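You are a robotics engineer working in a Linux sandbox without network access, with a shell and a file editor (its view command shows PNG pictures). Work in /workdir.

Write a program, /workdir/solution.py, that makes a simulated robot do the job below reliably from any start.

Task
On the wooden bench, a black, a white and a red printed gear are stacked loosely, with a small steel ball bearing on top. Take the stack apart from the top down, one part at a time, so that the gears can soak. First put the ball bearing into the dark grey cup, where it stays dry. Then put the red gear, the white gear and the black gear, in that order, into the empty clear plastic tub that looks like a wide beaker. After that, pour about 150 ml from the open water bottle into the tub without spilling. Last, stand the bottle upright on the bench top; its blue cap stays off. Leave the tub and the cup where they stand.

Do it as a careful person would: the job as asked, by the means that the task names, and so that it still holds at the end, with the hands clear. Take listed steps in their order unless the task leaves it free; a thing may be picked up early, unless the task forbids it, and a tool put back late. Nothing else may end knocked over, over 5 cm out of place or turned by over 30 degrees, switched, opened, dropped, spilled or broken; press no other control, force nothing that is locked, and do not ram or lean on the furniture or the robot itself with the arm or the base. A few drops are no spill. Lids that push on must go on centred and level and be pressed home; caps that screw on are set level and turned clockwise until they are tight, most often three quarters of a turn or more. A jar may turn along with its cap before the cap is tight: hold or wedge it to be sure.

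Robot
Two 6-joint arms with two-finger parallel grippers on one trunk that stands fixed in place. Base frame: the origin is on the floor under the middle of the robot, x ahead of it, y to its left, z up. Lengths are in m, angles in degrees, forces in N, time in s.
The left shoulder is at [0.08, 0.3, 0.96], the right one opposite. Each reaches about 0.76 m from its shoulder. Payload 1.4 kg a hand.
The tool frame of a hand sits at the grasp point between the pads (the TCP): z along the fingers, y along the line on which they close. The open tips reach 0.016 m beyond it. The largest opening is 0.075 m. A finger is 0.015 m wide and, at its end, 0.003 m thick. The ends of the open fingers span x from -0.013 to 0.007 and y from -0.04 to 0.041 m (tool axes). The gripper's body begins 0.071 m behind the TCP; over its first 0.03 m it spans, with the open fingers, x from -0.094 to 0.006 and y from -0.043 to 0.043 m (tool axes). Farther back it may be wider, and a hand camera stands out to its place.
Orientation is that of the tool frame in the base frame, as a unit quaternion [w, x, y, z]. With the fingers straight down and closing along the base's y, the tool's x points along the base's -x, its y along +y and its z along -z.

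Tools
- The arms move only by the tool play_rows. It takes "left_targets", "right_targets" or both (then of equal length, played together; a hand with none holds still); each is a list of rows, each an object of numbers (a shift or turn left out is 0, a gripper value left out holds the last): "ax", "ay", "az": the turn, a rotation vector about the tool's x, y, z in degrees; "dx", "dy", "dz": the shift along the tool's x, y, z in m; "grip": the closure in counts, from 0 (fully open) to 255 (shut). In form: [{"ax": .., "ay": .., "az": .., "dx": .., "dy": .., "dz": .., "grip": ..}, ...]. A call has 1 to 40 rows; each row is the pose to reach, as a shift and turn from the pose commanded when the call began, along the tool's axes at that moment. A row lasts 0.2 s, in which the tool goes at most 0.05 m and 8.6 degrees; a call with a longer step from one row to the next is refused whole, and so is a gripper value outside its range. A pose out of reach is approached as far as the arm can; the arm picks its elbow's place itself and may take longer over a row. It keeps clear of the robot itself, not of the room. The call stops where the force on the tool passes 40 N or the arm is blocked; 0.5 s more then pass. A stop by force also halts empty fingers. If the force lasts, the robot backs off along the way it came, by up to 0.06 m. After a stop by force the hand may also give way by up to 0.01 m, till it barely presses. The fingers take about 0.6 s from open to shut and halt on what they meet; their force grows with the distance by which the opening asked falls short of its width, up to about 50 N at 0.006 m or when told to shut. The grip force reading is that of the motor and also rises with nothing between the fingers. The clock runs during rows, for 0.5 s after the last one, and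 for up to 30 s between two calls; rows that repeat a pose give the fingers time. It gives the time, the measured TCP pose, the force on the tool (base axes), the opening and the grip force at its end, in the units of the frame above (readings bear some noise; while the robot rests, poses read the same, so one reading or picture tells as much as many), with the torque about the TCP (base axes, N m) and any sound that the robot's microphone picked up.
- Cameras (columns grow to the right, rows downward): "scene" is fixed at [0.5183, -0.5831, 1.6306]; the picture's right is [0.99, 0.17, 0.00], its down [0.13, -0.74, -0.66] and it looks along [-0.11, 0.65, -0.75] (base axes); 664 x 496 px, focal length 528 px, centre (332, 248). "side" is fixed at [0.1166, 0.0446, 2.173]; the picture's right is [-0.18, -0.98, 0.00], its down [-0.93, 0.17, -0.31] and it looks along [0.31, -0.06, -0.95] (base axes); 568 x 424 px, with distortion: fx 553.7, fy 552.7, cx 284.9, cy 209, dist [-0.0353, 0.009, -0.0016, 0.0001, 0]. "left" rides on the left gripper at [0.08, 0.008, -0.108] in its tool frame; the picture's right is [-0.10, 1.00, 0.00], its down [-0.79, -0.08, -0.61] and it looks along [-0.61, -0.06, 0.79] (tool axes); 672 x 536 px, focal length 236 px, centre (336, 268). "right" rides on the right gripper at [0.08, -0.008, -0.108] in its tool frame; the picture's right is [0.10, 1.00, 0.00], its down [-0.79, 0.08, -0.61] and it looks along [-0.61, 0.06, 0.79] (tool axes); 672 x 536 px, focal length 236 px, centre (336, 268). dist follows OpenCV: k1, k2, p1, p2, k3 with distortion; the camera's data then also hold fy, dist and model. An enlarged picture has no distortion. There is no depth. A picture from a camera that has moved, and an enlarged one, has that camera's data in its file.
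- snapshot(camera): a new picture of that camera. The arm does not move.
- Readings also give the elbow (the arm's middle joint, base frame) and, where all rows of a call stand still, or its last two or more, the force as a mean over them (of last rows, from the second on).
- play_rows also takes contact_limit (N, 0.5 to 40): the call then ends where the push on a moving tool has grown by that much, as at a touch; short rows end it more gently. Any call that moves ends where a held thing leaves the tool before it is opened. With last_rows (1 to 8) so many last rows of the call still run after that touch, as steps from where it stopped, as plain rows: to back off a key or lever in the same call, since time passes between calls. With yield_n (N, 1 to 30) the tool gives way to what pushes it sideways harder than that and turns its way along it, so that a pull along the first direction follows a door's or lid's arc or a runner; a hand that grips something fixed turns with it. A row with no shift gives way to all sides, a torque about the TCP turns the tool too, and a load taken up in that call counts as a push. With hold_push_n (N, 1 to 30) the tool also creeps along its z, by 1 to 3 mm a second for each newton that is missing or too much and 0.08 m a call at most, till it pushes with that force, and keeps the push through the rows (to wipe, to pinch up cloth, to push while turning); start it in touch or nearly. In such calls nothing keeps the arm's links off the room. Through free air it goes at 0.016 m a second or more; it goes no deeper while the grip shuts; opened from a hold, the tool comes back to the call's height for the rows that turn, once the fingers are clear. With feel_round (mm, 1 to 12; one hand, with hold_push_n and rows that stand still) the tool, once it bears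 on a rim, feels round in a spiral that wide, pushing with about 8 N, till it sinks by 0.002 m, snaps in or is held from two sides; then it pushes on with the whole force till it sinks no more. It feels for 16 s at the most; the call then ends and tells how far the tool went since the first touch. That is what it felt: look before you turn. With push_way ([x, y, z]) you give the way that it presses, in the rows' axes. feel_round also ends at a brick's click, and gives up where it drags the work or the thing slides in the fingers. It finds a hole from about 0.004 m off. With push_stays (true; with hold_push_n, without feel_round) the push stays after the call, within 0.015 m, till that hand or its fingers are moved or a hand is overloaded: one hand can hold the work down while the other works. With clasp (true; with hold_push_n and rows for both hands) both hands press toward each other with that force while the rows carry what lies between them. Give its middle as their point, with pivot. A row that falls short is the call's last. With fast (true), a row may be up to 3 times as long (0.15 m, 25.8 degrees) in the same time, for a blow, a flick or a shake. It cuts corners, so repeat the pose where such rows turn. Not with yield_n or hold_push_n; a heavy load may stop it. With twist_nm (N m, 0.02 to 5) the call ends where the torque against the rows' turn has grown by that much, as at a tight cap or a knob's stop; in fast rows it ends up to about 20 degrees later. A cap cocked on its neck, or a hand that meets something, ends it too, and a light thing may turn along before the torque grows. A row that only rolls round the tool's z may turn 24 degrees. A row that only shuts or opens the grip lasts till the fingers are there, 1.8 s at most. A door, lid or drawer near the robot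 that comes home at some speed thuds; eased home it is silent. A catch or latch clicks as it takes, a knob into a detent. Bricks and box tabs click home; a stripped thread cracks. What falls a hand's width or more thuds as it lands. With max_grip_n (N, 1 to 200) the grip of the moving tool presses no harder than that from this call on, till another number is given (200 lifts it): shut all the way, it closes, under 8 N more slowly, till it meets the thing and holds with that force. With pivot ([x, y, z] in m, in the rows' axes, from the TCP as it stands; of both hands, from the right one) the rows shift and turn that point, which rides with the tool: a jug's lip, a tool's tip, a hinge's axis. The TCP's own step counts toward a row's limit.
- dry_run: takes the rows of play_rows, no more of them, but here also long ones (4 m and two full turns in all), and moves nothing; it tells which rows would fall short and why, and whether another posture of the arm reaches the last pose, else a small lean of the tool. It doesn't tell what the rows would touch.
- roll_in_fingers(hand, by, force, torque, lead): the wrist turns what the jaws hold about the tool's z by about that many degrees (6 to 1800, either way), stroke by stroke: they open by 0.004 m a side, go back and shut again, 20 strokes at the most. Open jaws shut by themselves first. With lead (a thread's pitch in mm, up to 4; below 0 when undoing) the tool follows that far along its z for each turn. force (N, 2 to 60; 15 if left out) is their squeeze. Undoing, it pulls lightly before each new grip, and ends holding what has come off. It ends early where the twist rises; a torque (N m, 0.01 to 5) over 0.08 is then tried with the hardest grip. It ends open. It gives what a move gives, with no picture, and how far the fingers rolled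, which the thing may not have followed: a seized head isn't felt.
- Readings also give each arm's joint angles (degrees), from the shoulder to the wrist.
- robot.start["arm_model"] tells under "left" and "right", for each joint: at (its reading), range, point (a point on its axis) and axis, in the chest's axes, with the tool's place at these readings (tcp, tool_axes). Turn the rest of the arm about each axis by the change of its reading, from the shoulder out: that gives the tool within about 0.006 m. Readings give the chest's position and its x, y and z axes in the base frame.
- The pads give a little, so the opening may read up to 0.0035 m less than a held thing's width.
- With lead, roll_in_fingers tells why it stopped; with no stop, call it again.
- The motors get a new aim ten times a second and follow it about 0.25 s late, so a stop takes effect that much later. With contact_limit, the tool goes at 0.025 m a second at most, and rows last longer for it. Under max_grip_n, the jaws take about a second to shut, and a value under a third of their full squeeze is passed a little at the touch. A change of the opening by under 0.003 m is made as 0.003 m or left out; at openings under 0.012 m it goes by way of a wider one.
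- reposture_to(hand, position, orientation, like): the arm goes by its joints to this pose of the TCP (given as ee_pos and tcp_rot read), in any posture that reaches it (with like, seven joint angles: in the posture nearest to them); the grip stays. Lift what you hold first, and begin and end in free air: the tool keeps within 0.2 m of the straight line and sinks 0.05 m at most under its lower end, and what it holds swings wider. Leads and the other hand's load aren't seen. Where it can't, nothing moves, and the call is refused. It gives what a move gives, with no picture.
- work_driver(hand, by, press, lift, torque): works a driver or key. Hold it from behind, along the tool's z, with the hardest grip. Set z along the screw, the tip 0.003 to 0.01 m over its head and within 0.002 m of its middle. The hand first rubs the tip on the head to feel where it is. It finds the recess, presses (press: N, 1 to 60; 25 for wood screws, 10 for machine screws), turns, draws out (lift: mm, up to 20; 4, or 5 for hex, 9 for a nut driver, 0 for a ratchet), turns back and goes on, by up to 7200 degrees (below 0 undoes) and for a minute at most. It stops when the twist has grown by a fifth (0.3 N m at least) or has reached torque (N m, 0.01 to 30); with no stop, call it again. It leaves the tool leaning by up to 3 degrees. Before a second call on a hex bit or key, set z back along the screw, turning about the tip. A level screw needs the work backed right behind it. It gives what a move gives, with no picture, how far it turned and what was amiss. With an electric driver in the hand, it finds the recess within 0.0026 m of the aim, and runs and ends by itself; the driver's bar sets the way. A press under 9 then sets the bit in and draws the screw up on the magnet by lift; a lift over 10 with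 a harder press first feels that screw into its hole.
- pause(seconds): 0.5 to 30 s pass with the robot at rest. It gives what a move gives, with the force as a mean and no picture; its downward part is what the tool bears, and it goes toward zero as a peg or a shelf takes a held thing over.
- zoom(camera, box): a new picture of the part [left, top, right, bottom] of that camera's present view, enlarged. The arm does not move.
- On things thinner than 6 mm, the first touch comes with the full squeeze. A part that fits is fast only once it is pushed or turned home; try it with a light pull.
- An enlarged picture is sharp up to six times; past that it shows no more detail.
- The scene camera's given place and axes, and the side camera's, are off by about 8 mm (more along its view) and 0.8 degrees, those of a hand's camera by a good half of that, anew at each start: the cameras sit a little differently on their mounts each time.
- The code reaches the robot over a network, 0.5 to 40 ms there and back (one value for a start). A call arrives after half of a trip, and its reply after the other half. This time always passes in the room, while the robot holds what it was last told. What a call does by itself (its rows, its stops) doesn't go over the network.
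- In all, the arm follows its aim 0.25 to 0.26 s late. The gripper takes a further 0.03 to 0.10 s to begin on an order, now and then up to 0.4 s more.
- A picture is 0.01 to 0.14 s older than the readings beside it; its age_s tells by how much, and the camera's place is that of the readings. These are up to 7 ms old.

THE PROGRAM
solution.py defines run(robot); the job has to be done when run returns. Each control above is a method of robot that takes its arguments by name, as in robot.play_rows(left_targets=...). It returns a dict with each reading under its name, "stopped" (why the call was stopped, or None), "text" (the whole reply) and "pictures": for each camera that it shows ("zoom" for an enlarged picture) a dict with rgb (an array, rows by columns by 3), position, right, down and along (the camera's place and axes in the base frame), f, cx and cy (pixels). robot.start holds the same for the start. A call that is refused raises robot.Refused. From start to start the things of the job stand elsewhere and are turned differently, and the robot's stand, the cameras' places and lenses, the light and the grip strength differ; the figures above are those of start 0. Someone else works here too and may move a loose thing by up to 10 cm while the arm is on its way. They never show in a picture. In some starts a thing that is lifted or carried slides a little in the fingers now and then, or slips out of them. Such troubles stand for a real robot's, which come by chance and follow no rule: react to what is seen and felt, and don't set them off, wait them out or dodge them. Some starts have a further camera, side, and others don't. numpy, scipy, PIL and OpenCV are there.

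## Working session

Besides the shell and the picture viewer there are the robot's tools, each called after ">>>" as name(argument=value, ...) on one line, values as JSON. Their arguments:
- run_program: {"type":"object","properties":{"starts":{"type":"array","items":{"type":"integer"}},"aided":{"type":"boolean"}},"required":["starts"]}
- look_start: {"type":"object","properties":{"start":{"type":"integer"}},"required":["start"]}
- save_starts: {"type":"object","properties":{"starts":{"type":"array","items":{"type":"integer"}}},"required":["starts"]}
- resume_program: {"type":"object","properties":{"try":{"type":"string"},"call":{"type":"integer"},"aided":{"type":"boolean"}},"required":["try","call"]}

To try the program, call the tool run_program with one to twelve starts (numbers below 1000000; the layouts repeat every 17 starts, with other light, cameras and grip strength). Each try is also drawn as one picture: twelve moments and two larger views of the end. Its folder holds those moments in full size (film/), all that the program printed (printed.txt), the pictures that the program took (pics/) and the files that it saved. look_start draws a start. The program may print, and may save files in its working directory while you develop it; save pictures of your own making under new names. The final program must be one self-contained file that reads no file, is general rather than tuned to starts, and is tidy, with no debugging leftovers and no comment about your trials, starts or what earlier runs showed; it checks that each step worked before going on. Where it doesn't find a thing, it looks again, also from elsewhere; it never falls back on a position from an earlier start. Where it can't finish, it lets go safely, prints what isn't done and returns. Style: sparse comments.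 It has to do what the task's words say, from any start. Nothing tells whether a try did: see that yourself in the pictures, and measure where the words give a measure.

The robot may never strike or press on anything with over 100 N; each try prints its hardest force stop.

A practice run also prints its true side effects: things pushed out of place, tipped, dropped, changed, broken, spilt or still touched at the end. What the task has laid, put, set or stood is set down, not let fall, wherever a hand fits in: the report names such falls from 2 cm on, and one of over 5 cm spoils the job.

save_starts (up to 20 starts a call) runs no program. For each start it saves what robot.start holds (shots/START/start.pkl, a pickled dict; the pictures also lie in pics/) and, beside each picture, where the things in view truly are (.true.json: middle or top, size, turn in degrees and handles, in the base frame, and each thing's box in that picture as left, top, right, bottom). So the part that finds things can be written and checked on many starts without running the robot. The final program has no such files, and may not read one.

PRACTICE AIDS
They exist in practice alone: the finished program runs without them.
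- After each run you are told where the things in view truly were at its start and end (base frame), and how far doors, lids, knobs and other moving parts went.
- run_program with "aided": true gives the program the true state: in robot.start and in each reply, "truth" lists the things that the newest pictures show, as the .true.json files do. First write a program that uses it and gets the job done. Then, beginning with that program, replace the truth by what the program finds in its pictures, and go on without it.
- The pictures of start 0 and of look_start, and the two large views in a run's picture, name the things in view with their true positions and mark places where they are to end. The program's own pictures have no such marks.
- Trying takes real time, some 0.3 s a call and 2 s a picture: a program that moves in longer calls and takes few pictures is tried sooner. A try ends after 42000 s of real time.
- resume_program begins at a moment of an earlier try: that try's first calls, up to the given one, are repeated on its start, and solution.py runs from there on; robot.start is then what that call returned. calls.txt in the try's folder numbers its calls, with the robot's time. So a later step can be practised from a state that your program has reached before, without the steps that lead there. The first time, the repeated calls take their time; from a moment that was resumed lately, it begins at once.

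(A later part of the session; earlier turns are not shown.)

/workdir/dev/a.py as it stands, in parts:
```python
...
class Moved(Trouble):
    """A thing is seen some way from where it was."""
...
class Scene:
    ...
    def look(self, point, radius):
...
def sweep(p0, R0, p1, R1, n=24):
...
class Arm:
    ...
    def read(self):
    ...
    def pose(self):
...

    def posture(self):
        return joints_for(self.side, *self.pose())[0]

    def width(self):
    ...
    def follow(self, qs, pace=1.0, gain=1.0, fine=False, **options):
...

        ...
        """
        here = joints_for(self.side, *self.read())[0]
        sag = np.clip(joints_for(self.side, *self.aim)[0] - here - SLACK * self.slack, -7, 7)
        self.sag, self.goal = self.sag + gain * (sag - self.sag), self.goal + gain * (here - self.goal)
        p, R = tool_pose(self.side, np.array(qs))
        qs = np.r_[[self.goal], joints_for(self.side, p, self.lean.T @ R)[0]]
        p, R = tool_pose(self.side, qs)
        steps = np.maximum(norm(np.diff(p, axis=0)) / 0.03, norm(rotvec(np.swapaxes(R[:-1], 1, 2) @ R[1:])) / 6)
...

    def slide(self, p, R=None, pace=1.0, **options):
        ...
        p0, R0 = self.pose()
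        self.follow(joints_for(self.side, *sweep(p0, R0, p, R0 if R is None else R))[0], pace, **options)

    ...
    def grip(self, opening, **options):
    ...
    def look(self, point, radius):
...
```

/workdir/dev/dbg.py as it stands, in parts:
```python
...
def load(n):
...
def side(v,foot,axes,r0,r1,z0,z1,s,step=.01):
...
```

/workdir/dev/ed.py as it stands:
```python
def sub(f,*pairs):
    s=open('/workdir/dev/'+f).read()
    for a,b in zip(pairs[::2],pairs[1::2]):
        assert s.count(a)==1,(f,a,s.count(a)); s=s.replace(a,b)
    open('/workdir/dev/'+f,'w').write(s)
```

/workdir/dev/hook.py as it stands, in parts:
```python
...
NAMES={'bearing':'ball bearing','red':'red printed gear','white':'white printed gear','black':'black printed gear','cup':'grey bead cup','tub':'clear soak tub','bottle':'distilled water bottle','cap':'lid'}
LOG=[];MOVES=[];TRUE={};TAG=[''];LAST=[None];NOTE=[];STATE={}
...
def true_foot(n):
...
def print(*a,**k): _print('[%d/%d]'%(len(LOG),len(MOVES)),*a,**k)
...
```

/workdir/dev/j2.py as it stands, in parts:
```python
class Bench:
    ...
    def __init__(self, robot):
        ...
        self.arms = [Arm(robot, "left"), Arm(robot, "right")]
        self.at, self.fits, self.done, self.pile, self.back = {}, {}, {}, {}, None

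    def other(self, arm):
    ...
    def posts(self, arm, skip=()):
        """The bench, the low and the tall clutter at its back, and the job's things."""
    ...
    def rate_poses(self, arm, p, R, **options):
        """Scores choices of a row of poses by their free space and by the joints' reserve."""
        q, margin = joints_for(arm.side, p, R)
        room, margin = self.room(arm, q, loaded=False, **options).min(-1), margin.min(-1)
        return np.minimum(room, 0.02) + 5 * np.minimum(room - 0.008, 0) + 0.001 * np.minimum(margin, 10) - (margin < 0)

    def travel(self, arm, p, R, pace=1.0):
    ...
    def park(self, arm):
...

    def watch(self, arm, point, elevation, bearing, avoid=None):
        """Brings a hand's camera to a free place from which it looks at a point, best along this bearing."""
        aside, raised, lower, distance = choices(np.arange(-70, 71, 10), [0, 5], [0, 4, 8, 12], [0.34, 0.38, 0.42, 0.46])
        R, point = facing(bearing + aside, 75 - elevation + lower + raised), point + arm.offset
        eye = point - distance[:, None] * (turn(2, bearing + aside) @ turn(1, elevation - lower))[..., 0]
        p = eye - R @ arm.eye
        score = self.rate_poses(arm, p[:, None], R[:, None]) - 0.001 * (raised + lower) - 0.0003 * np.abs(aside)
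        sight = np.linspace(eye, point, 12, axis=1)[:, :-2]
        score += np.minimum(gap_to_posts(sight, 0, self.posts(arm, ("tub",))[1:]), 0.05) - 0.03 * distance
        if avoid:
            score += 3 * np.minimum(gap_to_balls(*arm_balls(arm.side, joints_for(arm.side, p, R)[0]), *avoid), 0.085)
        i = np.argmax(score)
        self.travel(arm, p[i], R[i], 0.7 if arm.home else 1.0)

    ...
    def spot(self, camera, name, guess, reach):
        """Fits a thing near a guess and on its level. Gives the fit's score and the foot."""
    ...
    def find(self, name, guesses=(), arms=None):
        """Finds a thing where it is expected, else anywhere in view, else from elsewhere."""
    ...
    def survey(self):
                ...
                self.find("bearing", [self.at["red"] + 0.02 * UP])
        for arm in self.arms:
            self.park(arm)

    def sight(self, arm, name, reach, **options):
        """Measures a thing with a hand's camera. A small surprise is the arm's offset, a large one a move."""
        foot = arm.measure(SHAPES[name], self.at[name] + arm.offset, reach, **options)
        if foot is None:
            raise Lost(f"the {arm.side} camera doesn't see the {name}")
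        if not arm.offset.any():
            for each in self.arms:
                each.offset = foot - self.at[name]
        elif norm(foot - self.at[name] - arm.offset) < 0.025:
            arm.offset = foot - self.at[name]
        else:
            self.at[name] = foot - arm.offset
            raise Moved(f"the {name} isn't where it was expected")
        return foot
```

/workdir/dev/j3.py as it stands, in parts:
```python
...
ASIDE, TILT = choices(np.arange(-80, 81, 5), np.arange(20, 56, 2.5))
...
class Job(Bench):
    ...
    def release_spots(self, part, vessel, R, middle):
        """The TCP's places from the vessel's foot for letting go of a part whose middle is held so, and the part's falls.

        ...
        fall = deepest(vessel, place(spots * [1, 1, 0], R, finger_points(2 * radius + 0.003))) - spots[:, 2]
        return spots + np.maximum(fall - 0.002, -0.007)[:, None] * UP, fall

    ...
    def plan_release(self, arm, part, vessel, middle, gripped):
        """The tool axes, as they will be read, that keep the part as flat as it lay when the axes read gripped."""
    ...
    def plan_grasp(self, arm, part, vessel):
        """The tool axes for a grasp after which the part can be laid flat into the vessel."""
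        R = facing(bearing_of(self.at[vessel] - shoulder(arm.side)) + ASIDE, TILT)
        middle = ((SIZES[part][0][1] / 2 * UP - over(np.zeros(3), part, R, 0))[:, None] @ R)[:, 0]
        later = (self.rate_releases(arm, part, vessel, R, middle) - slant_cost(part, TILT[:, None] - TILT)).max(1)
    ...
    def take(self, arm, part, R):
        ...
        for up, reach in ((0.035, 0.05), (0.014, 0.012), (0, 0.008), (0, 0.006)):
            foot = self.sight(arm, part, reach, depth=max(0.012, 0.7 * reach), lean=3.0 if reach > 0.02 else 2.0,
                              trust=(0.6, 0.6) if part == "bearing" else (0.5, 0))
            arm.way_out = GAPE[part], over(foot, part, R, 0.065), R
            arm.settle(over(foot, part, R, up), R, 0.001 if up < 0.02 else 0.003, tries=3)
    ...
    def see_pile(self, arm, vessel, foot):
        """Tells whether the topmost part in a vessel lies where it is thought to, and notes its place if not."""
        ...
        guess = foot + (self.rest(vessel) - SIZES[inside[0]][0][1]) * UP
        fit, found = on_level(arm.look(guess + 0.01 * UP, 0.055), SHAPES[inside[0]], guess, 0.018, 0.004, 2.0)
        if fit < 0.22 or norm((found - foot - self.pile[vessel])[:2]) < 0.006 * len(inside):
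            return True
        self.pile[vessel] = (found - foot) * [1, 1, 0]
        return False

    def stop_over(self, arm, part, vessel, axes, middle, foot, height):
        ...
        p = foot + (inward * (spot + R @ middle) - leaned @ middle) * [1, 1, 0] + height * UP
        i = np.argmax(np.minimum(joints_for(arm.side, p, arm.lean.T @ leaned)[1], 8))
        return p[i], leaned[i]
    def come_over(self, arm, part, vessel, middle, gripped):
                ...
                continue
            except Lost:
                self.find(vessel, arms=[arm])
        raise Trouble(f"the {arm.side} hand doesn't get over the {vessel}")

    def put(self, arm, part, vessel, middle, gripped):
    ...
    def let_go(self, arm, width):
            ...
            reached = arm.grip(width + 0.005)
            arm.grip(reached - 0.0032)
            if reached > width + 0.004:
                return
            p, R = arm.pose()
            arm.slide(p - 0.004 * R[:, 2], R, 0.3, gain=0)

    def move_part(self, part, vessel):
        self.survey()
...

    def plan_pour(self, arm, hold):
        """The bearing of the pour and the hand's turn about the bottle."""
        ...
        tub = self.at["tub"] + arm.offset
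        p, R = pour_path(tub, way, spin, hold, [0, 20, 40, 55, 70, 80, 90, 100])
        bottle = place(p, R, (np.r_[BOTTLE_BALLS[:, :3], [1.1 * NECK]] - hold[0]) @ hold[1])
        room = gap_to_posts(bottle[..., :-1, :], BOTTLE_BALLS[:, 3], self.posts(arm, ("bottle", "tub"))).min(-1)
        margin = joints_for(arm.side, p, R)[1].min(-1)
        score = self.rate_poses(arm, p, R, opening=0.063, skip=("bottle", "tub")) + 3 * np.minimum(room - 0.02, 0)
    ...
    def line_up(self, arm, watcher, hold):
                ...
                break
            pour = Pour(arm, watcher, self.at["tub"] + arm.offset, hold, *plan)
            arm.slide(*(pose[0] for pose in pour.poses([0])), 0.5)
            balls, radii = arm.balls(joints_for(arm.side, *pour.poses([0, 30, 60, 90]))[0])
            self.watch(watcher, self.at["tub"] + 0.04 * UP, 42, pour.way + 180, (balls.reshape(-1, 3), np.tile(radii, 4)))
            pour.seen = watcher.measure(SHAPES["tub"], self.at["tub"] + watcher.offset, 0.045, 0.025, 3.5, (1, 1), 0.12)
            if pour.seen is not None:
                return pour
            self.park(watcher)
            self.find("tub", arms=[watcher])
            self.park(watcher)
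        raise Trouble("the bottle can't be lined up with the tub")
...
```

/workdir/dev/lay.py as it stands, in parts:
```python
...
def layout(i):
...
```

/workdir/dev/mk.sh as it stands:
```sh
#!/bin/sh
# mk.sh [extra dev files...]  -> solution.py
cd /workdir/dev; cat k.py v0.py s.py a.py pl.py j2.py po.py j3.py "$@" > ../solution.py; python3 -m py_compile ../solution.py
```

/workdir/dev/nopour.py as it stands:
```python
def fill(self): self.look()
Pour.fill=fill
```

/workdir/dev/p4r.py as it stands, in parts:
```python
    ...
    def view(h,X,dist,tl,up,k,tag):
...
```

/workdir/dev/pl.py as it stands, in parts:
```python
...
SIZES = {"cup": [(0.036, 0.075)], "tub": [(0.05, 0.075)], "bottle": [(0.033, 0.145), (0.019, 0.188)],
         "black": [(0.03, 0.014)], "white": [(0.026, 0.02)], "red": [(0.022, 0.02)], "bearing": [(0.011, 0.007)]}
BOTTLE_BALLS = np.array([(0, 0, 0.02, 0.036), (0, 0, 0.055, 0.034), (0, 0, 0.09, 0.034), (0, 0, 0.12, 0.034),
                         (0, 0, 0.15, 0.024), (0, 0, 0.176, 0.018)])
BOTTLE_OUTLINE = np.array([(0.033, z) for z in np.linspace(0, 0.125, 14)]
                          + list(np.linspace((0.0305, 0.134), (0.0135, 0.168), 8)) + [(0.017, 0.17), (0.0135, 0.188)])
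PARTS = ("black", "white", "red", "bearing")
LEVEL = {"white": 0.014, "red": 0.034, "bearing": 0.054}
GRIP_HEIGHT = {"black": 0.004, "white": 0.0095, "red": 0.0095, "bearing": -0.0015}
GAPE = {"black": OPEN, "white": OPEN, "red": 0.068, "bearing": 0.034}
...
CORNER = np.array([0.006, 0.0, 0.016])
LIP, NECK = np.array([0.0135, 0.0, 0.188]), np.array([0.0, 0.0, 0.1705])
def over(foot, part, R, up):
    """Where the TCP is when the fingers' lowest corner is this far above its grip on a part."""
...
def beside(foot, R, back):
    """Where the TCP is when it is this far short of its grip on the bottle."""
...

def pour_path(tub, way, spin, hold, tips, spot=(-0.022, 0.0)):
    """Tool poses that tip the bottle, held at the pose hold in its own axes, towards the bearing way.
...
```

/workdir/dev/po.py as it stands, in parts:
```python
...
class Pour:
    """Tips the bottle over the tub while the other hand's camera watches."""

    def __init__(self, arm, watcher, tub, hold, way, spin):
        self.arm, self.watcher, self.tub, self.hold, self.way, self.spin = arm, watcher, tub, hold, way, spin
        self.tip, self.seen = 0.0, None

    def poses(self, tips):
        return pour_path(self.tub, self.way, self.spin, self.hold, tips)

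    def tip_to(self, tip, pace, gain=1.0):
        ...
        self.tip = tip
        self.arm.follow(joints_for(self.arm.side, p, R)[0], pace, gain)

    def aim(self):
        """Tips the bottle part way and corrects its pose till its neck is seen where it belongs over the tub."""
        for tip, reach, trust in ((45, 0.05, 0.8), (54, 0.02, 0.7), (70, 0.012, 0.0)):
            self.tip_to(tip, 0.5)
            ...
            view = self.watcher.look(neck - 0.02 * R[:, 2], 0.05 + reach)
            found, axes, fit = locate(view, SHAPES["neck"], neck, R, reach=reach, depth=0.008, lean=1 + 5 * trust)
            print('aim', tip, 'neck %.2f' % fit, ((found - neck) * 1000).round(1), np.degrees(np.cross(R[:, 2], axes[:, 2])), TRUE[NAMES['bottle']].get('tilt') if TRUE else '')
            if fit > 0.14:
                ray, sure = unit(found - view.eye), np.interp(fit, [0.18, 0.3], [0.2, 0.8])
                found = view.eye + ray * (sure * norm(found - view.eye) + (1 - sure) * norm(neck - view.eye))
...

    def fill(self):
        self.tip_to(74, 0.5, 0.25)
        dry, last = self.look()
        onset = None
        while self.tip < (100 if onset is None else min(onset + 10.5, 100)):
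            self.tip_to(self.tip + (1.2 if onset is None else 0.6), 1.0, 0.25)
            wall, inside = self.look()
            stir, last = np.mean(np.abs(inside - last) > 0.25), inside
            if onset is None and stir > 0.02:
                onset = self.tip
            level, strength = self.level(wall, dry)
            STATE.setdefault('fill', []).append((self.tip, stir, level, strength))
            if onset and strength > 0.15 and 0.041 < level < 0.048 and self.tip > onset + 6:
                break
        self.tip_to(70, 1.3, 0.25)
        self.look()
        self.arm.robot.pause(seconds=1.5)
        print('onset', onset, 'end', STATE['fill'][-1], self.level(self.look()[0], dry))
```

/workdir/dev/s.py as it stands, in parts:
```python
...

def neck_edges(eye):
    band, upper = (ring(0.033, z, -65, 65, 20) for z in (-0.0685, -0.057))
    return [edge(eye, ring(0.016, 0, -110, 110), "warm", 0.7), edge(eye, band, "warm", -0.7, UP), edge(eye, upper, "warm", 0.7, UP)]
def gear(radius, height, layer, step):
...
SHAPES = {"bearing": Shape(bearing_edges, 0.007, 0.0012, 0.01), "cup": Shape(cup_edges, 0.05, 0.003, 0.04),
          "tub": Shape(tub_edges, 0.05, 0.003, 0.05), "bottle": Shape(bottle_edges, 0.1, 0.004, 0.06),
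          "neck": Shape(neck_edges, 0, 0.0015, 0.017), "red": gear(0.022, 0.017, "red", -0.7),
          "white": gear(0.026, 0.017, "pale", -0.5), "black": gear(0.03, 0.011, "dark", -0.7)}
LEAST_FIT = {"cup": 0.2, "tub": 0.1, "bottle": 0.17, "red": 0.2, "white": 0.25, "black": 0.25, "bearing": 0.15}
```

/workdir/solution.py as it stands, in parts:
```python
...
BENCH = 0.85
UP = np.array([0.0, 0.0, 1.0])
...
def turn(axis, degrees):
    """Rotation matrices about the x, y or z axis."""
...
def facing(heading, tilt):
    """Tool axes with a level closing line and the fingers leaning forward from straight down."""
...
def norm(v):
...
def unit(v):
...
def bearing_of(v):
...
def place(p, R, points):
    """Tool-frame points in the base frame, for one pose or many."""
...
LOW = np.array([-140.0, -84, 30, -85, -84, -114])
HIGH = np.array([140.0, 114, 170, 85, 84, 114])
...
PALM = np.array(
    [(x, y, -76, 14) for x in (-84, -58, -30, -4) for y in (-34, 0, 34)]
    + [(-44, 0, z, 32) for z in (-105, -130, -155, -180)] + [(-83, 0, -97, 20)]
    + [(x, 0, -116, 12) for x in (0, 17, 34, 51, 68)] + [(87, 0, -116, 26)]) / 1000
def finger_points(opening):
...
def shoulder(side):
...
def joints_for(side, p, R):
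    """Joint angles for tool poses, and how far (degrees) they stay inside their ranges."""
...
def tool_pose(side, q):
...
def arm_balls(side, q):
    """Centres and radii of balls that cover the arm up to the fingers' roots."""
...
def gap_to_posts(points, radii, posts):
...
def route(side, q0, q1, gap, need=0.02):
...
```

```bash
cd /workdir/dev; cat > /tmp/e1.py <<'E'
from ed import sub
sub('a.py',
'''    def posture(self):
        return joints_for(self.side, *self.pose())[0]
''','''    def joints(self, p, R):
        return joints_for(self.side, p, self.lean.T @ R)

    def posture(self):
        return joints_for(self.side, *self.read())[0]
''',
'''        here = joints_for(self.side, *self.read())[0]
''','''        here = self.posture()
''',
'''        p, R = tool_pose(self.side, np.array(qs))
        qs = np.r_[[self.goal], joints_for(self.side, p, self.lean.T @ R)[0]]
''','''        qs = np.r_[[self.goal], qs]
''',
'''joints_for(self.side, *sweep(p0, R0, p, R0 if R is None else R))[0]''','''self.joints(*sweep(p0, R0, p, R0 if R is None else R))[0]''')
sub('j2.py',
'''self.at, self.fits, self.done, self.pile, self.back = {}, {}, {}, {}, None
''','''self.at, self.fits, self.done, self.pile = {}, {}, {}, {}
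        self.back = self.surprise = None
''',
'''        q, margin = joints_for(arm.side, p, R)
        room, margin''','''        q, margin = arm.joints(p, R)
        room, margin''',
'''        q, margin = joints_for(arm.side, p, R)
        path = margin > -3 and route(arm.side, arm.posture(), q, lambda q: self.room(arm, q), 0.025)
        if not path:
''','''        q = np.clip(arm.joints(p, R)[0], LOW - 3, HIGH + 3)
        path = route(arm.side, arm.posture(), q, lambda q: self.room(arm, q), 0.025)
        if not path or norm(tool_pose(arm.side, q)[0] - p) > 0.02:
''',
'''    def watch(self, arm, point, elevation, bearing, avoid=None):''','''    def watch(self, arm, point, elevation, bearing, rate=None):''',
'''[0, 5], [0, 4, 8, 12]''','''[0, 6], [0, 4, 8, 12]''',
'''75 - elevation + lower + raised''','''82 - elevation + lower - raised''',
'''        if avoid:
            score += 3 * np.minimum(gap_to_balls(*arm_balls(arm.side, joints_for(arm.side, p, R)[0]), *avoid), 0.085)
        i = np.argmax(score)
''','''        i = np.argmax(score + (rate(p, R) if rate else 0))
''',
'''        for arm in self.arms:
            self.park(arm)

    def sight(''','''        for arm in self.arms:
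            self.park(arm)
        if self.surprise:
            (arm, name, foot), self.surprise = self.surprise, None
            if name in self.at and norm(foot - self.at[name]) < 0.06:
                arm.offset = foot - self.at[name]

    def sight(''',
'''        if not arm.offset.any():
            for each in self.arms:
                each.offset = foot - self.at[name]
        elif norm(foot - self.at[name] - arm.offset) < 0.025:
            arm.offset = foot - self.at[name]
        else:
            self.at[name] = foot - arm.offset
            raise Moved(f"the {name} isn't where it was expected")
        return foot''','''        if norm(foot - self.at[name] - arm.offset) > (0.025 if arm.offset[:2].any() else 0.045):
            self.at[name], self.surprise = foot - arm.offset, (arm, name, foot)
            raise Moved(f"the {name} isn't where it was expected")
        arm.offset, self.surprise = foot - self.at[name], None
        return foot''')
sub('j2.py','aside, raised, lower, distance','aside, lowered, flatter, distance',
 '82 - elevation + lower - raised','82 - elevation + flatter - lowered','elevation - lower))','elevation - flatter))','(raised + lower)','(lowered + flatter)')
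sub('pl.py','''"black": 0.004, "white": 0.0095, "red": 0.0095''','''"black": 0.0025, "white": 0.0105, "red": 0.0105''')
s=open('pl.py').read(); i=s.index('def pour_path')
open('pl.py','w').write(s[:i]+'''def pour_path(tub, gap, way, spin, hold, tips):
    """Tool poses that tip the bottle, held at the pose hold in its own axes, towards the bearing way.

    The stream is to land at gap, from the tub's foot. The lip comes as low as the bottle and the hand clear the rim.
    """
    tips, way, spin = np.asarray(tips, float), turn(2, way)[..., None, :, :], turn(2, spin)[..., None, :, :]
    R, hand = turn(1, tips), np.r_[finger_points(0.063), PALM[:12, :3] + [-0.01, 0, 0.01]]
    hand = place(np.zeros(3), R @ spin, place(*hold, hand))
    bottle = place(np.zeros(3), R, np.insert(BOTTLE_OUTLINE, 1, 0, axis=1))
    lip = gap @ way - [0.012, 0, 0]
    lip = lip * np.minimum(0.031 / norm(lip), 1)[..., None]
    feet = lip - np.outer(np.interp(tips, [0, 20, 55, 75], [0.07, 0.04, 0.012, 0]), [1, 0, 0]) - R @ LIP
    rim = 0.082 + np.interp(tips, [45, 74], [0.025, 0])[:, None]
    lift = np.interp(tips, [0, 40, 70], [0.11, 0.055, 0.034]) - (feet[..., None, :] + bottle)[..., 2].min(-1)
    for points in (feet[..., None, :] + bottle, feet[..., None, :] + hand):
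        lift = np.maximum(lift, (rim - np.maximum(norm(points[..., :2]) - 0.053, 0) - points[..., 2]).max(-1))
    feet, R = tub + (way @ (feet + lift[..., None] * UP)[..., None])[..., 0], way @ R @ spin
    return feet + R @ hold[0], R @ hold[1]
''')
sub('j3.py',
'np.maximum(fall - 0.002, -0.007)[:, None]','np.maximum(fall - 0.005, -0.008)[:, None]',
'''        R = facing(bearing_of(self.at[vessel] - shoulder(arm.side)) + ASIDE, TILT)
        middle =''','''        R = facing(bearing_of(self.at[vessel] - shoulder(arm.side)) + ASIDE, TILT - 2.5)
        middle =''',
'''            foot = self.sight(arm, part, reach, depth=max(0.012, 0.7 * reach), lean=3.0 if reach > 0.02 else 2.0,
                              trust=(0.6, 0.6) if part == "bearing" else (0.5, 0))
''','''            try:
                if up > 0 or part != "bearing" or R[2, 2] < -0.85:
                    foot = self.sight(arm, part, reach, depth=max(0.012, 0.7 * reach), lean=3.0 if reach > 0.02 else 2.0,
                                      trust=(0.6, 0.6) if part == "bearing" else (0.5, 0))
            except Lost:
                if up > 0:
                    raise
''',
'''        if fit < 0.22 or norm((found - foot - self.pile[vessel])[:2]) < 0.006 * len(inside):
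            return True
        self.pile[vessel] = (found - foot) * [1, 1, 0]
        return False
''','''        if fit < 0.22:
            return True
        off, ahead = (found - foot - self.pile[vessel]) * [1, 1, 0], unit((found - view.eye) * [1, 1, 0])
        if abs(off @ ahead) < 0.001 + 0.004 * len(inside):
            off -= (off @ ahead) * ahead
        self.pile[vessel] = self.pile[vessel] + off
        return norm(off) < 0.008
''',
'''        fit, found = on_level(arm.look(guess + 0.01 * UP, 0.055), SHAPES[inside[0]], guess, 0.018, 0.004, 2.0)
''','''        view = arm.look(guess + 0.01 * UP, 0.055)
        fit, found = on_level(view, SHAPES[inside[0]], guess, 0.018, 0.004, 2.0)
''',
'joints_for(arm.side, p, arm.lean.T @ leaned)[1]','arm.joints(p, leaned)[1]',
'''            except Lost:
                self.find(vessel, arms=[arm])
''','''            except Lost:
                arm.offset = arm.offset * UP
                self.find(vessel, arms=[arm])
''',
'''            arm.grip(reached - 0.0032)
            if reached > width + 0.004:
                return
            p, R = arm.pose()
''','''            if reached > width + 0.004:
                arm.grip(reached - 0.0032)
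                return
            arm.grip(0, max_grip_n=200)
            p, R = arm.pose()
''',
'''        p, R = pour_path(tub, way, spin, hold, [0''','''        p, R = pour_path(tub, self.gap(), way, spin, hold, [0''',
'''margin = joints_for(arm.side, p, R)[1].min(-1)''','''margin = arm.joints(p, R)[1].min(-1)''',
'''    def plan_pour(self, arm, hold):''','''    def gap(self):
        """Where there is most room between the gears and the tub's wall."""
        return -0.03 * unit(self.pile["tub"])

    def plan_pour(self, arm, hold):''',
'''self.at["tub"] + arm.offset, hold, *plan)''','''self.at["tub"] + arm.offset, self.gap(), *plan, hold)''',
'''            balls, radii = arm.balls(joints_for(arm.side, *pour.poses([0, 30, 60, 90]))[0])
            self.watch(watcher, self.at["tub"] + 0.04 * UP, 42, pour.way + 180, (balls.reshape(-1, 3), np.tile(radii, 4)))
''','''            self.watch(watcher, self.at["tub"] + 0.04 * UP, 42, pour.way + 180, pour.rate_views)
''',
'''            if pour.seen is not None:
                return pour
''','''            if pour.seen is not None:
                self.see_pile(watcher, "tub", pour.seen)
                pour.gap = self.gap()
                return pour
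''')
sub('po.py',
'''    def __init__(self, arm, watcher, tub, hold, way, spin):
        self.arm, self.watcher, self.tub, self.hold, self.way, self.spin = arm, watcher, tub, hold, way, spin
        self.tip, self.seen = 0.0, None
''','''    def __init__(self, arm, watcher, tub, gap, way, spin, hold):
        self.arm, self.watcher, self.tub, self.gap = arm, watcher, tub, gap
        self.way, self.spin, self.hold = way, spin, hold
        self.tip, self.seen = 0.0, None
''',
'''self.tub, self.way, self.spin, self.hold, tips)
''','''self.tub, self.gap, self.way, self.spin, self.hold, tips)

    def rate_views(self, p, R):
        """Scores poses of the watching hand by their distance from the pouring arm and by their sight of the neck."""
        poses = self.poses([0, 30, 60, 90])
        balls, radii = self.arm.balls(self.arm.joints(*poses)[0])
        mine = arm_balls(self.watcher.side, self.watcher.joints(p, R)[0])
        room = gap_to_balls(*mine, balls.reshape(-1, 3), np.tile(radii, 4))
        tcp, tool = poses[0][2], poses[1][2]
        neck = tcp + tool @ self.hold[1].T @ (NECK - self.hold[0])
        sight = neck + np.linspace(0.02, 0.08, 4)[:, None] * unit(p + R @ self.watcher.eye - neck)[:, None]
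        clear = gap_to_balls(sight, np.zeros(4), place(tcp, tool, PALM[:, :3]), PALM[:, 3])
        return 3 * np.minimum(room, 0.085) + np.minimum(clear, 0.016)
''',
'''joints_for(self.arm.side, p, R)[0], pace''','''self.arm.joints(p, R)[0], pace''',
'((45, 0.05, 0.8), (54, 0.02, 0.7), (70, 0.012, 0.0))','((42, 0.05, 0.8), (53, 0.02, 0.6), (66, 0.012, 0.0))',
'''SHAPES["neck"], neck, R''','''SHAPES["neck" if trust else "collar"], neck, R''',
'''np.interp(fit, [0.18, 0.3], [0.2, 0.8])''','''np.interp(fit, [0.15, 0.3], [0.2, 0.5])''')
sub('s.py','''def neck_edges(eye):
''','''def collar_edges(eye):
    return [edge(eye, ring(0.0163, 0, -135, 135), "warm", 0.7), edge(eye, ring(0.0135, 0.003, -120, 120, 32), "warm", -0.7)]


def neck_edges(eye):
''','''"neck": Shape(neck_edges, 0, 0.0015, 0.017), "red": gear(0.022, 0.017, "red", -0.7),
          "white": gear(0.026, 0.017, "pale", -0.5), "black": gear(0.03, 0.011, "dark", -0.7)}''','''"neck": Shape(neck_edges, 0, 0.0015, 0.017), "collar": Shape(collar_edges, 0, 0.0015, 0.017),
          "red": gear(0.022, 0.017, "red", -0.7), "white": gear(0.026, 0.017, "pale", -0.5),
          "black": gear(0.03, 0.011, "dark", -0.7)}''')
s=open('po.py').read(); i=s.index('    def fill')
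open('po.py','w').write(s[:i]+'''    def fill(self):
        self.tip_to(74, 0.5, 0.25)
        dry, last = self.look()
        onset = None
        while self.tip < (100 if onset is None else min(onset + 8.3, 100)):
            self.tip_to(self.tip + (1.2 if onset is None else 0.6), 1.0, 0.25)
            wall, inside = self.look()
            stir, last = np.mean(np.abs(inside - last) > 0.25), inside
            if onset is None and stir > 0.02:
                onset = self.tip
            STATE.setdefault('fill', []).append((len(LOG) - 1, self.tip, stir, *self.level(wall, dry)))
        top = self.tip
        STATE['pour'] = dict(seen=self.seen, gap=self.gap, way=self.way, onset=onset)
        for k in range(2):
            self.tip_to(self.tip - 10, 1.3, 0.25)
            self.look()
            self.arm.robot.pause(seconds=1.5)
            level = self.level(self.look()[0], dry)
            print('onset', onset, 'end', np.array(STATE['fill'][-1]) * [1, 1, 100, 1000, 100], 'rest', level)
            if k or level[0] > 0.042:
                break
            self.tip_to(top - 3, 0.5, 0.25)
            while self.tip < top + 1.1:
                self.tip_to(self.tip + 0.6, 1.0, 0.25)
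                wall, inside = self.look()
                stir, last = np.mean(np.abs(inside - last) > 0.25), inside
                STATE['fill'].append((len(LOG) - 1, self.tip, stir, *self.level(wall, dry)))
''')
E
python3 /tmp/e1.py && ./mk.sh hook.py && cat > t5.py <<'E'
import sys
exec(open('/workdir/solution.py').read().split('# ---- dev hook')[0]); exec(open('/workdir/dev/dbg.py').read())
import lay
np.set_printoptions(precision=3,suppress=True,linewidth=200)
class Rb: pass
def ht(R): return '%4.0f/%2.0f'%(bearing_of(R[:,2]),np.degrees(np.arccos(-R[2,2])))
def setpose(a,p,R): a.read=lambda:(p,R)
for i in range(17):
    r=Rb(); r.start=pickle.load(open(f'/workdir/shots/{i}/start.pkl','rb')); J=Job(r); L=lay.layout(i)
    J.at={k:np.r_[v,BENCH] for k,v in L.items() if k in('cup','tub','bottle')}; J.back=L['stack'][0]+.13
    for a in J.arms:
        sg=1 if a.side=='left' else -1; setpose(a,np.array([0.28, 0.4 * sg, 1.0]), facing(10 * sg, 20))
    for n in PARTS: J.at[n]=np.r_[L['stack'],BENCH+LEVEL.get(n,0)]
    out='';t0=time.time()
    for part in PARTS[::-1]:
        v='cup' if part=='bearing' else 'tub'
        sc,arm,R=max((J.plan_grasp(a,part,v) for a in J.arms),key=lambda p:p[0])
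        mid=(SIZES[part][0][1]/2*UP-over(np.zeros(3),part,R,0))@R; J.at.pop(part)
        R2=J.plan_release(arm,part,v,mid,R); spot,fall=J.release_spots(part,v,R2[None],mid)
        J.done[part]=v; J.pile[v]=(spot[0]+R2@mid)*[1,1,0]
        out+='%s%s>%s f%.0f '%(arm.side[0],ht(R)[-2:],ht(R2)[-2:],fall[0]*1000)
    sc,a,R=max(map(J.plan_bottle,J.arms),key=lambda p:p[0]); foot=J.at['bottle']; p=beside(foot,R,0)
    out+='p%4.0f | %s%s sc%3.0f'%(bearing_of(J.pile['tub']),a.side[0],ht(R),sc*1000)
    ax=turn(2,-bearing_of(R[:,2])); hold=ax@(p-foot),ax@R; b=BOTTLE_BALLS+np.r_[foot,0]; a.load=np.c_[(b[:,:3]-p)@R,b[:,3]]; a.width=lambda:.061; del J.at['bottle']
    _,way,spin=J.plan_pour(a,hold); w=J.other(a); P=Pour(a,w,J.at['tub'],J.gap(),way,spin,hold); ps,Rs=P.poses(np.arange(0,101,10)); out+=" lip %s"%((place(ps,Rs,((1.1*NECK-hold[0])@hold[1])[None])[[8,9,10],0,2]-BENCH-.0135)*1000).round(); q,m=joints_for(a.side,ps,Rs)
    out+=' way %d/%d m%2.0f room %2.0f hand %2.0f'%(way,spin,m.min(),1000*J.room(a,q,skip=('tub',)).min(),1000*gap_to_posts(*arm_balls(a.side,q),J.posts(a)).min())
    setpose(a,ps[0],Rs[0])
    def tr(arm,p,R,pace=1):
        global out
        q,m=joints_for(arm.side,p,R); path=route(arm.side,arm.posture(),q,lambda q:J.room(arm,q),.025)
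        e=p+R@arm.eye-J.at['tub']-.04*UP; out+=' | d%3.0f el%2.0f %s m%2.0f r%3.0f clear %.0f p%d'%(1000*norm(e),np.degrees(np.arcsin(unit(e)[2])),ht(R),m,1000*J.room(arm,q),1000*(P.rate_views(p[None],R[None])[0]-.255),len(path or []))
    J.travel=tr; J.watch(w,J.at['tub']+.04*UP,42,way+180,P.rate_views)
    print('%2d'%i,out)
E
python3 t5.py
```

```text
 0 r  -25/68 sc 67 path3 cap 186 lip [102.  85.  80.] | way   70 spin  -15 margin 13 room  50 hand  26 fing  11 d380 el34 | watch  -70/41 m 10 room 166 arm  97 path2 0.7s
 1 r   14/68 sc 70 path3 cap 163 lip [102.  85.  80.] | way  100 spin  -15 margin 12 room  50 hand  26 fing  11 d340 el34 | watch  -80/41 m 19 room 129 arm  90 path2 0.6s
 2 r   43/68 sc 67 path3 cap 419 lip [102.  85.  80.] | way   80 spin  -15 margin 12 room  50 hand  26 fing  11 d380 el38 | watch  -70/37 m 13 room 157 arm  88 path2 0.6s
 3 r   14/68 sc 69 path3 cap 144 lip [102.  85.  80.] | way  100 spin  -20 margin 17 room  50 hand  22 fing   7 d340 el34 | watch  -80/41 m 15 room 136 arm  89 path2 0.6s
 4 r    7/68 sc 69 path3 cap 153 lip [102.  85.  84.] | way   90 spin  -25 margin 15 room  50 hand  23 fing   6 d340 el30 | watch  -70/45 m 25 room 125 arm  91 path2 0.6s
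 5 r   13/68 sc 69 path2 cap 129 lip [102.  85.  80.] | way   80 spin  -15 margin 15 room  50 hand  26 fing  11 d380 el38 | watch  -80/37 m 13 room 149 arm  94 path2 0.6s
 6 r   41/68 sc 68 path3 cap  91 lip [102.  85.  84.] | way   90 spin  -25 margin 15 room  50 hand  23 fing   6 d340 el34 | watch  -80/41 m  8 room 131 arm  86 path2 0.6s
 7 r  -10/68 sc 68 path3 cap 171 lip [102.  85.  80.] | way   80 spin  -15 margin 12 room  50 hand  26 fing  11 d380 el38 | watch  -70/37 m 11 room 157 arm  88 path2 0.6s
 8 r   -1/68 sc 70 path2 cap 175 lip [102.  85.  80.] | way   90 spin  -20 margin 15 room  50 hand  22 fing   7 d340 el30 | watch  -80/45 m 18 room 146 arm 102 path2 0.6s
 9 r    6/68 sc 70 path3 cap 167 lip [102.  85.  80.] | way   90 spin  -20 margin 12 room  50 hand  22 fing   7 d340 el30 | watch  -80/45 m 18 room 112 arm 102 path2 0.6s
10 r    1/68 sc 69 path2 cap 177 lip [102.  85.  84.] | way   90 spin  -25 margin 16 room  50 hand  23 fing   6 d380 el34 | watch  -70/41 m 12 room 154 arm 111 path2 0.6s
11 r   14/68 sc 68 path3 cap 206 lip [102.  85.  80.] | way   70 spin  -15 margin 13 room  50 hand  26 fing  11 d340 el30 | watch  -90/45 m 19 room 111 arm  94 path2 0.6s
12 r    1/68 sc 70 path2 cap 167 lip [102.  85.  80.] | way   90 spin  -20 margin 14 room  50 hand  22 fing   7 d380 el38 | watch  -70/37 m 12 room 155 arm  94 path2 0.6s
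13 r   11/68 sc 70 path3 cap 128 lip [102.  85.  80.] | way   90 spin  -20 margin 14 room  50 hand  22 fing   7 d380 el38 | watch  -70/37 m 12 room 164 arm  93 path2 0.6s
14 r    4/68 sc 54 path3 cap 140 lip [102.  96.  98.] | way   90 spin  -40 margin 11 room  50 hand  25 fing   5 d380 el30 | watch  -60/45 m 20 room 129 arm 115 path2 0.6s
15 r   -1/68 sc 69 path2 cap 164 lip [102.  85.  84.] | way   90 spin  -25 margin 14 room  50 hand  23 fing   6 d420 el30 | watch  -70/45 m 12 room 158 arm 163 path2 0.6s
16 r    6/68 sc 70 path2 cap 109 lip [102.  85.  80.] | way   90 spin  -20 margin 18 room  50 hand  22 fing   7 d340 el30 | watch  -80/45 m 19 room 121 arm 102 path2 0.6sTraceback (most recent call last):
  File "/tmp/e1.py", line 1, in <module>
    from ed import sub
ModuleNotFoundError: No module named 'ed'
```

```bash
cd /workdir/dev; PYTHONPATH=. python3 /tmp/e1.py; ./mk.sh hook.py; cat > t5.py <<'E'
import sys
exec(open('/workdir/solution.py').read().split('# ---- dev hook')[0]); exec(open('/workdir/dev/dbg.py').read())
import lay
np.set_printoptions(precision=3,suppress=True,linewidth=200)
class Rb: pass
def ht(R): return '%4.0f/%2.0f'%(bearing_of(R[:,2]),np.degrees(np.arccos(-R[2,2])))
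def setpose(a,p,R): a.read=lambda:(p,R)
for i in range(17):
    r=Rb(); r.start=pickle.load(open(f'/workdir/shots/{i}/start.pkl','rb')); J=Job(r); L=lay.layout(i)
    J.at={k:np.r_[v,BENCH] for k,v in L.items() if k in('cup','tub','bottle')}; J.back=L['stack'][0]+.13
    for a in J.arms:
        sg=1 if a.side=='left' else -1; setpose(a,np.array([0.28, 0.4 * sg, 1.0]), facing(10 * sg, 20))
    for n in PARTS: J.at[n]=np.r_[L['stack'],BENCH+LEVEL.get(n,0)]
    out='';t0=time.time()
    for part in PARTS[::-1]:
        v='cup' if part=='bearing' else 'tub'
        sc,arm,R=max((J.plan_grasp(a,part,v) for a in J.arms),key=lambda p:p[0])
        mid=(SIZES[part][0][1]/2*UP-over(np.zeros(3),part,R,0))@R; J.at.pop(part)
        R2=J.plan_release(arm,part,v,mid,R); spot,fall=J.release_spots(part,v,R2[None],mid)
        J.done[part]=v; J.pile[v]=(spot[0]+R2@mid)*[1,1,0]
        out+='%s%s>%s f%.0f '%(arm.side[0],ht(R)[-2:],ht(R2)[-2:],fall[0]*1000)
    sc,a,R=max(map(J.plan_bottle,J.arms),key=lambda p:p[0]); foot=J.at['bottle']; p=beside(foot,R,0)
    out+='p%4.0f | %s%s sc%3.0f'%(bearing_of(J.pile['tub']),a.side[0],ht(R),sc*1000)
    ax=turn(2,-bearing_of(R[:,2])); hold=ax@(p-foot),ax@R; b=BOTTLE_BALLS+np.r_[foot,0]; a.load=np.c_[(b[:,:3]-p)@R,b[:,3]]; a.width=lambda:.061; del J.at['bottle']
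    _,way,spin=J.plan_pour(a,hold); w=J.other(a); P=Pour(a,w,J.at['tub'],J.gap(),way,spin,hold); ps,Rs=P.poses(np.arange(0,101,10)); out+=" lip %s"%((place(ps,Rs,((1.1*NECK-hold[0])@hold[1])[None])[[8,9,10],0,2]-BENCH-.0135)*1000).round(); q,m=joints_for(a.side,ps,Rs)
    out+=' way %d/%d m%2.0f room %2.0f hand %2.0f'%(way,spin,m.min(),1000*J.room(a,q,skip=('tub',)).min(),1000*gap_to_posts(*arm_balls(a.side,q),J.posts(a)).min())
    setpose(a,ps[0],Rs[0])
    def tr(arm,p,R,pace=1):
        global out
        q,m=joints_for(arm.side,p,R); path=route(arm.side,arm.posture(),q,lambda q:J.room(arm,q),.025)
        e=p+R@arm.eye-J.at['tub']-.04*UP; out+=' | d%3.0f el%2.0f %s m%2.0f r%3.0f clear %.0f p%d'%(1000*norm(e),np.degrees(np.arcsin(unit(e)[2])),ht(R),m,1000*J.room(arm,q),1000*(P.rate_views(p[None],R[None])[0]-.255),len(path or []))
    J.travel=tr; J.watch(w,J.at['tub']+.04*UP,42,way+180,P.rate_views)
    print('%2d'%i,out)
E
python3 t5.py
```

```text
 0 l38>23 f31 r30>30 f9 r35>32 f-5 r38>38 f-6 p   8 | r -25/68 sc 66 lip [90. 85. 82.] way 70/-15 m13 room 36 hand 30 | d340 el30  -80/52 m19 r126 clear 16 p2
 1 l28>23 f31 l30>30 f9 l35>32 f-5 l38>38 f-6 p -42 | l -28/71 sc 60 lip [88. 85. 82.] way -90/35 m15 room 19 hand 23 | d340 el38   70/44 m19 r140 clear 16 p2
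 2 l32>23 f31 r35>35 f12 r40>37 f0 r40>40 f-3 p  12 | r  43/68 sc 67 lip [91. 85. 82.] way 80/-15 m13 room 36 hand 31 | d380 el38  -70/44 m22 r160 clear 16 p2
 3 l28>23 f31 l30>30 f9 l35>32 f-5 l38>38 f-6 p -39 | l -30/71 sc 62 lip [90. 85. 82.] way -100/25 m14 room 25 hand 30 | d340 el38   70/44 m18 r141 clear 16 p2
 4 l40>25 f32 r43>43 f21 r48>38 f0 r45>45 f-1 p  21 | r   7/68 sc 68 lip [91. 85. 82.] way 90/-25 m19 room 36 hand 25 | d340 el34  -70/48 m16 r141 clear 16 p2
 5 r25>25 f32 r30>30 f9 r38>32 f-5 r38>38 f-6 p  22 | r  13/68 sc 69 lip [89. 85. 82.] way 80/-15 m14 room 36 hand 30 | d380 el42  -80/40 m 9 r154 clear 16 p2
 6 l28>23 f31 l38>38 f16 l38>35 f-1 l40>40 f-3 p -39 | r  41/68 sc 54 lip [112.  99.  89.] way 100/-20 m13 room 44 hand 36 | d420 el42  -50/40 m14 r153 clear 16 p2
 7 l28>23 f31 r40>40 f19 r40>32 f-5 r38>38 f-6 p  17 | r -10/68 sc 68 lip [90. 85. 82.] way 80/-15 m13 room 36 hand 30 | d380 el38  -70/44 m21 r162 clear 16 p2
 8 l38>30 f34 r30>30 f9 r35>32 f-5 r38>38 f-6 p  16 | r  -1/68 sc 69 lip [92. 86. 82.] way 90/-20 m17 room 36 hand 29 | d380 el38  -70/44 m 9 r167 clear 16 p2
 9 l25>23 f31 r30>30 f9 r35>32 f-5 r38>38 f-6 p  23 | r   6/68 sc 69 lip [91. 85. 82.] way 90/-20 m15 room 36 hand 28 | d340 el34  -80/48 m11 r132 clear 16 p2
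10 l32>23 f31 r35>35 f12 r35>32 f-5 r38>38 f-6 p  22 | r   1/68 sc 68 lip [91. 85. 82.] way 90/-25 m20 room 36 hand 25 | d340 el34  -70/48 m21 r135 clear 16 p2
11 l25>23 f31 r30>30 f9 r38>32 f-5 r38>38 f-6 p  13 | r  14/68 sc 68 lip [89. 85. 82.] way 70/-15 m12 room 36 hand 30 | d380 el38  -80/44 m12 r164 clear 16 p2
12 l38>23 f31 l38>38 f16 l38>35 f-1 l38>38 f-6 p -41 | r   1/68 sc 55 lip [109.  99.  89.] way 90/-25 m16 room 44 hand 33 | d420 el42  -60/40 m10 r151 clear 16 p2
13 l40>35 f36 l40>40 f19 l38>35 f-1 l38>38 f-6 p -42 | r  11/68 sc 55 lip [109.  99.  89.] way 90/-25 m16 room 44 hand 33 | d420 el42  -60/40 m10 r151 clear 16 p2
14 l40>25 f32 r43>43 f21 r43>40 f2 r43>43 f-2 p  20 | r   4/68 sc 66 lip [91. 85. 82.] way 90/-35 m16 room 36 hand 20 | d340 el30  -60/52 m25 r108 clear 16 p2
15 l32>25 f32 r35>35 f12 r35>32 f-5 r38>38 f-6 p  13 | r  -1/68 sc 67 lip [91. 85. 82.] way 80/-25 m20 room 36 hand 25 | d340 el30  -70/52 m14 r134 clear 16 p2
16 l43>25 f32 r43>43 f21 r43>32 f-5 r45>45 f-1 p  19 | r   6/68 sc 69 lip [91. 85. 82.] way 90/-15 m11 room 36 hand 31 | d380 el38  -70/44 m12 r168 clear 16 p2
```

```bash
cd /workdir/dev; cat > /tmp/e2.py <<'E'
from ed import sub
sub('pl.py',
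'''    The stream is to land at gap, from the tub's foot. The lip comes as low as the bottle and the hand clear the rim.
    """
    tips, way, spin''','''    The stream runs along the wall, near the bearing gap. The lip comes as low as the bottle and the hand clear the rim.
    """
    side = (gap - np.asarray(way) + 180) % 360 - 180
    lip = 0.031 * turn(2, side + np.clip(90 * np.sign(side) - side, -45, 45))[..., None, :, 0] - [0.012, 0, 0]
    lip *= np.minimum(0.032 / norm(lip), 1)[..., None]
    tips, way, spin''',
'''    lip = gap @ way - [0.012, 0, 0]
    lip = lip * np.minimum(0.031 / norm(lip), 1)[..., None]
''','')
sub('j3.py','''        """Where there is most room between the gears and the tub's wall."""
        return -0.03 * unit(self.pile["tub"])''','''        """The bearing at which there is most room between the gears and the tub's wall."""
        return bearing_of(-self.pile["tub"])''')
E
PYTHONPATH=. python3 /tmp/e2.py; ./mk.sh hook.py; python3 t5.py | cut -c1-3,55-; cat > relook.py <<'E'
_let_go=Job.let_go
def let_go(self,arm,width):
    dev_release(self,arm,width)
def dev_release(self,arm,width):
    p,R=arm.pose(); arm.look(p-.01*UP,.06); n=list(self.done)[-1]; v=self.done[n]; F=turn(2,bearing_of(R[:,2]))
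    if TRUE and v=='tub':
        true=np.array(TRUE[NAMES[n]]['centre'])-true_foot(v); bel=p+R@self.middle-self.foot
        lag=(p-tool_pose(arm.side,arm.goal)[0])@F
        print(n,'true',true@F*1000,'-bel',(true-bel)@F*1000,'lag',lag*1000,'tilt %.0f'%np.degrees(np.arccos(-R[2,2])),'gh %.1f'%(1000*((R@(CORNER-self.middle))[2]+SIZES[n][0][1]/2)))
    k=len(MOVES); _let_go(self,arm,width); arm.look(p-.01*UP,.06)
    if len(MOVES)-k>2: print('retries',[m[2][arm.side+'_gripper_width'] for m in MOVES[k:]])
Job.let_go=let_go
E
./mk.sh relook.py hook.py
```

```text
 0 r -25/68 sc 64 lip [94. 87. 82.] way 80/-20 m17 room 36 hand 31 | d340 el30  -80/52 m19 r126 clear 16 p2
 1 r  14/68 sc 66 lip [94. 87. 82.] way 90/-25 m14 room 36 hand 29 | d380 el38  -80/44 m 7 r168 clear 16 p2
 2 r  43/68 sc 65 lip [94. 87. 82.] way 90/-20 m17 room 36 hand 31 | d340 el34  -80/48 m25 r150 clear 16 p2
 3 r  14/68 sc 66 lip [94. 87. 82.] way 90/-25 m12 room 36 hand 29 | d340 el34  -80/48 m19 r150 clear 16 p2
 4 r   7/68 sc 66 lip [94. 87. 82.] way 90/-25 m18 room 36 hand 29 | d380 el34  -70/48 m15 r164 clear 16 p2
 5 r  13/68 sc 67 lip [94. 87. 82.] way 80/-15 m13 room 36 hand 33 | d380 el38  -80/44 m20 r160 clear 16 p2
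 6  r  41/68 sc 65 lip [94. 87. 82.] way 90/-25 m16 room 36 hand 29 | d340 el34  -80/48 m14 r130 clear 16 p2
 7  r -10/68 sc 66 lip [94. 87. 82.] way 90/-20 m17 room 36 hand 31 | d340 el34  -80/48 m21 r149 clear 16 p2
 8 r  -1/68 sc 67 lip [94. 87. 82.] way 90/-20 m17 room 36 hand 31 | d380 el38  -70/44 m 9 r160 clear 16 p2
 9 r   6/68 sc 67 lip [94. 87. 82.] way 90/-20 m14 room 36 hand 31 | d340 el34  -80/48 m11 r132 clear 16 p2
10  r   1/68 sc 66 lip [94. 87. 82.] way 90/-25 m19 room 36 hand 29 | d380 el34  -70/48 m20 r152 clear 16 p2
11 r  14/68 sc 66 lip [94. 87. 82.] way 80/-20 m17 room 36 hand 31 | d380 el38  -80/44 m12 r160 clear 16 p2
12  r   1/68 sc 67 lip [94. 87. 82.] way 90/-20 m14 room 36 hand 31 | d340 el34  -80/48 m20 r133 clear 16 p2
13  r  11/68 sc 67 lip [94. 87. 82.] way 90/-20 m14 room 36 hand 31 | d340 el34  -80/48 m20 r149 clear 16 p2
14 r   4/68 sc 64 lip [94. 87. 82.] way 90/-35 m16 room 36 hand 24 | d380 el34  -50/48 m25 r143 clear 16 p2
15  r  -1/68 sc 66 lip [94. 87. 82.] way 90/-20 m10 room 36 hand 31 | d340 el30  -70/52 m14 r134 clear 16 p2
16  r   6/68 sc 68 lip [94. 87. 82.] way 90/-15 m14 room 36 hand 33 | d380 el38  -70/44 m12 r160 clear 16 p2
```

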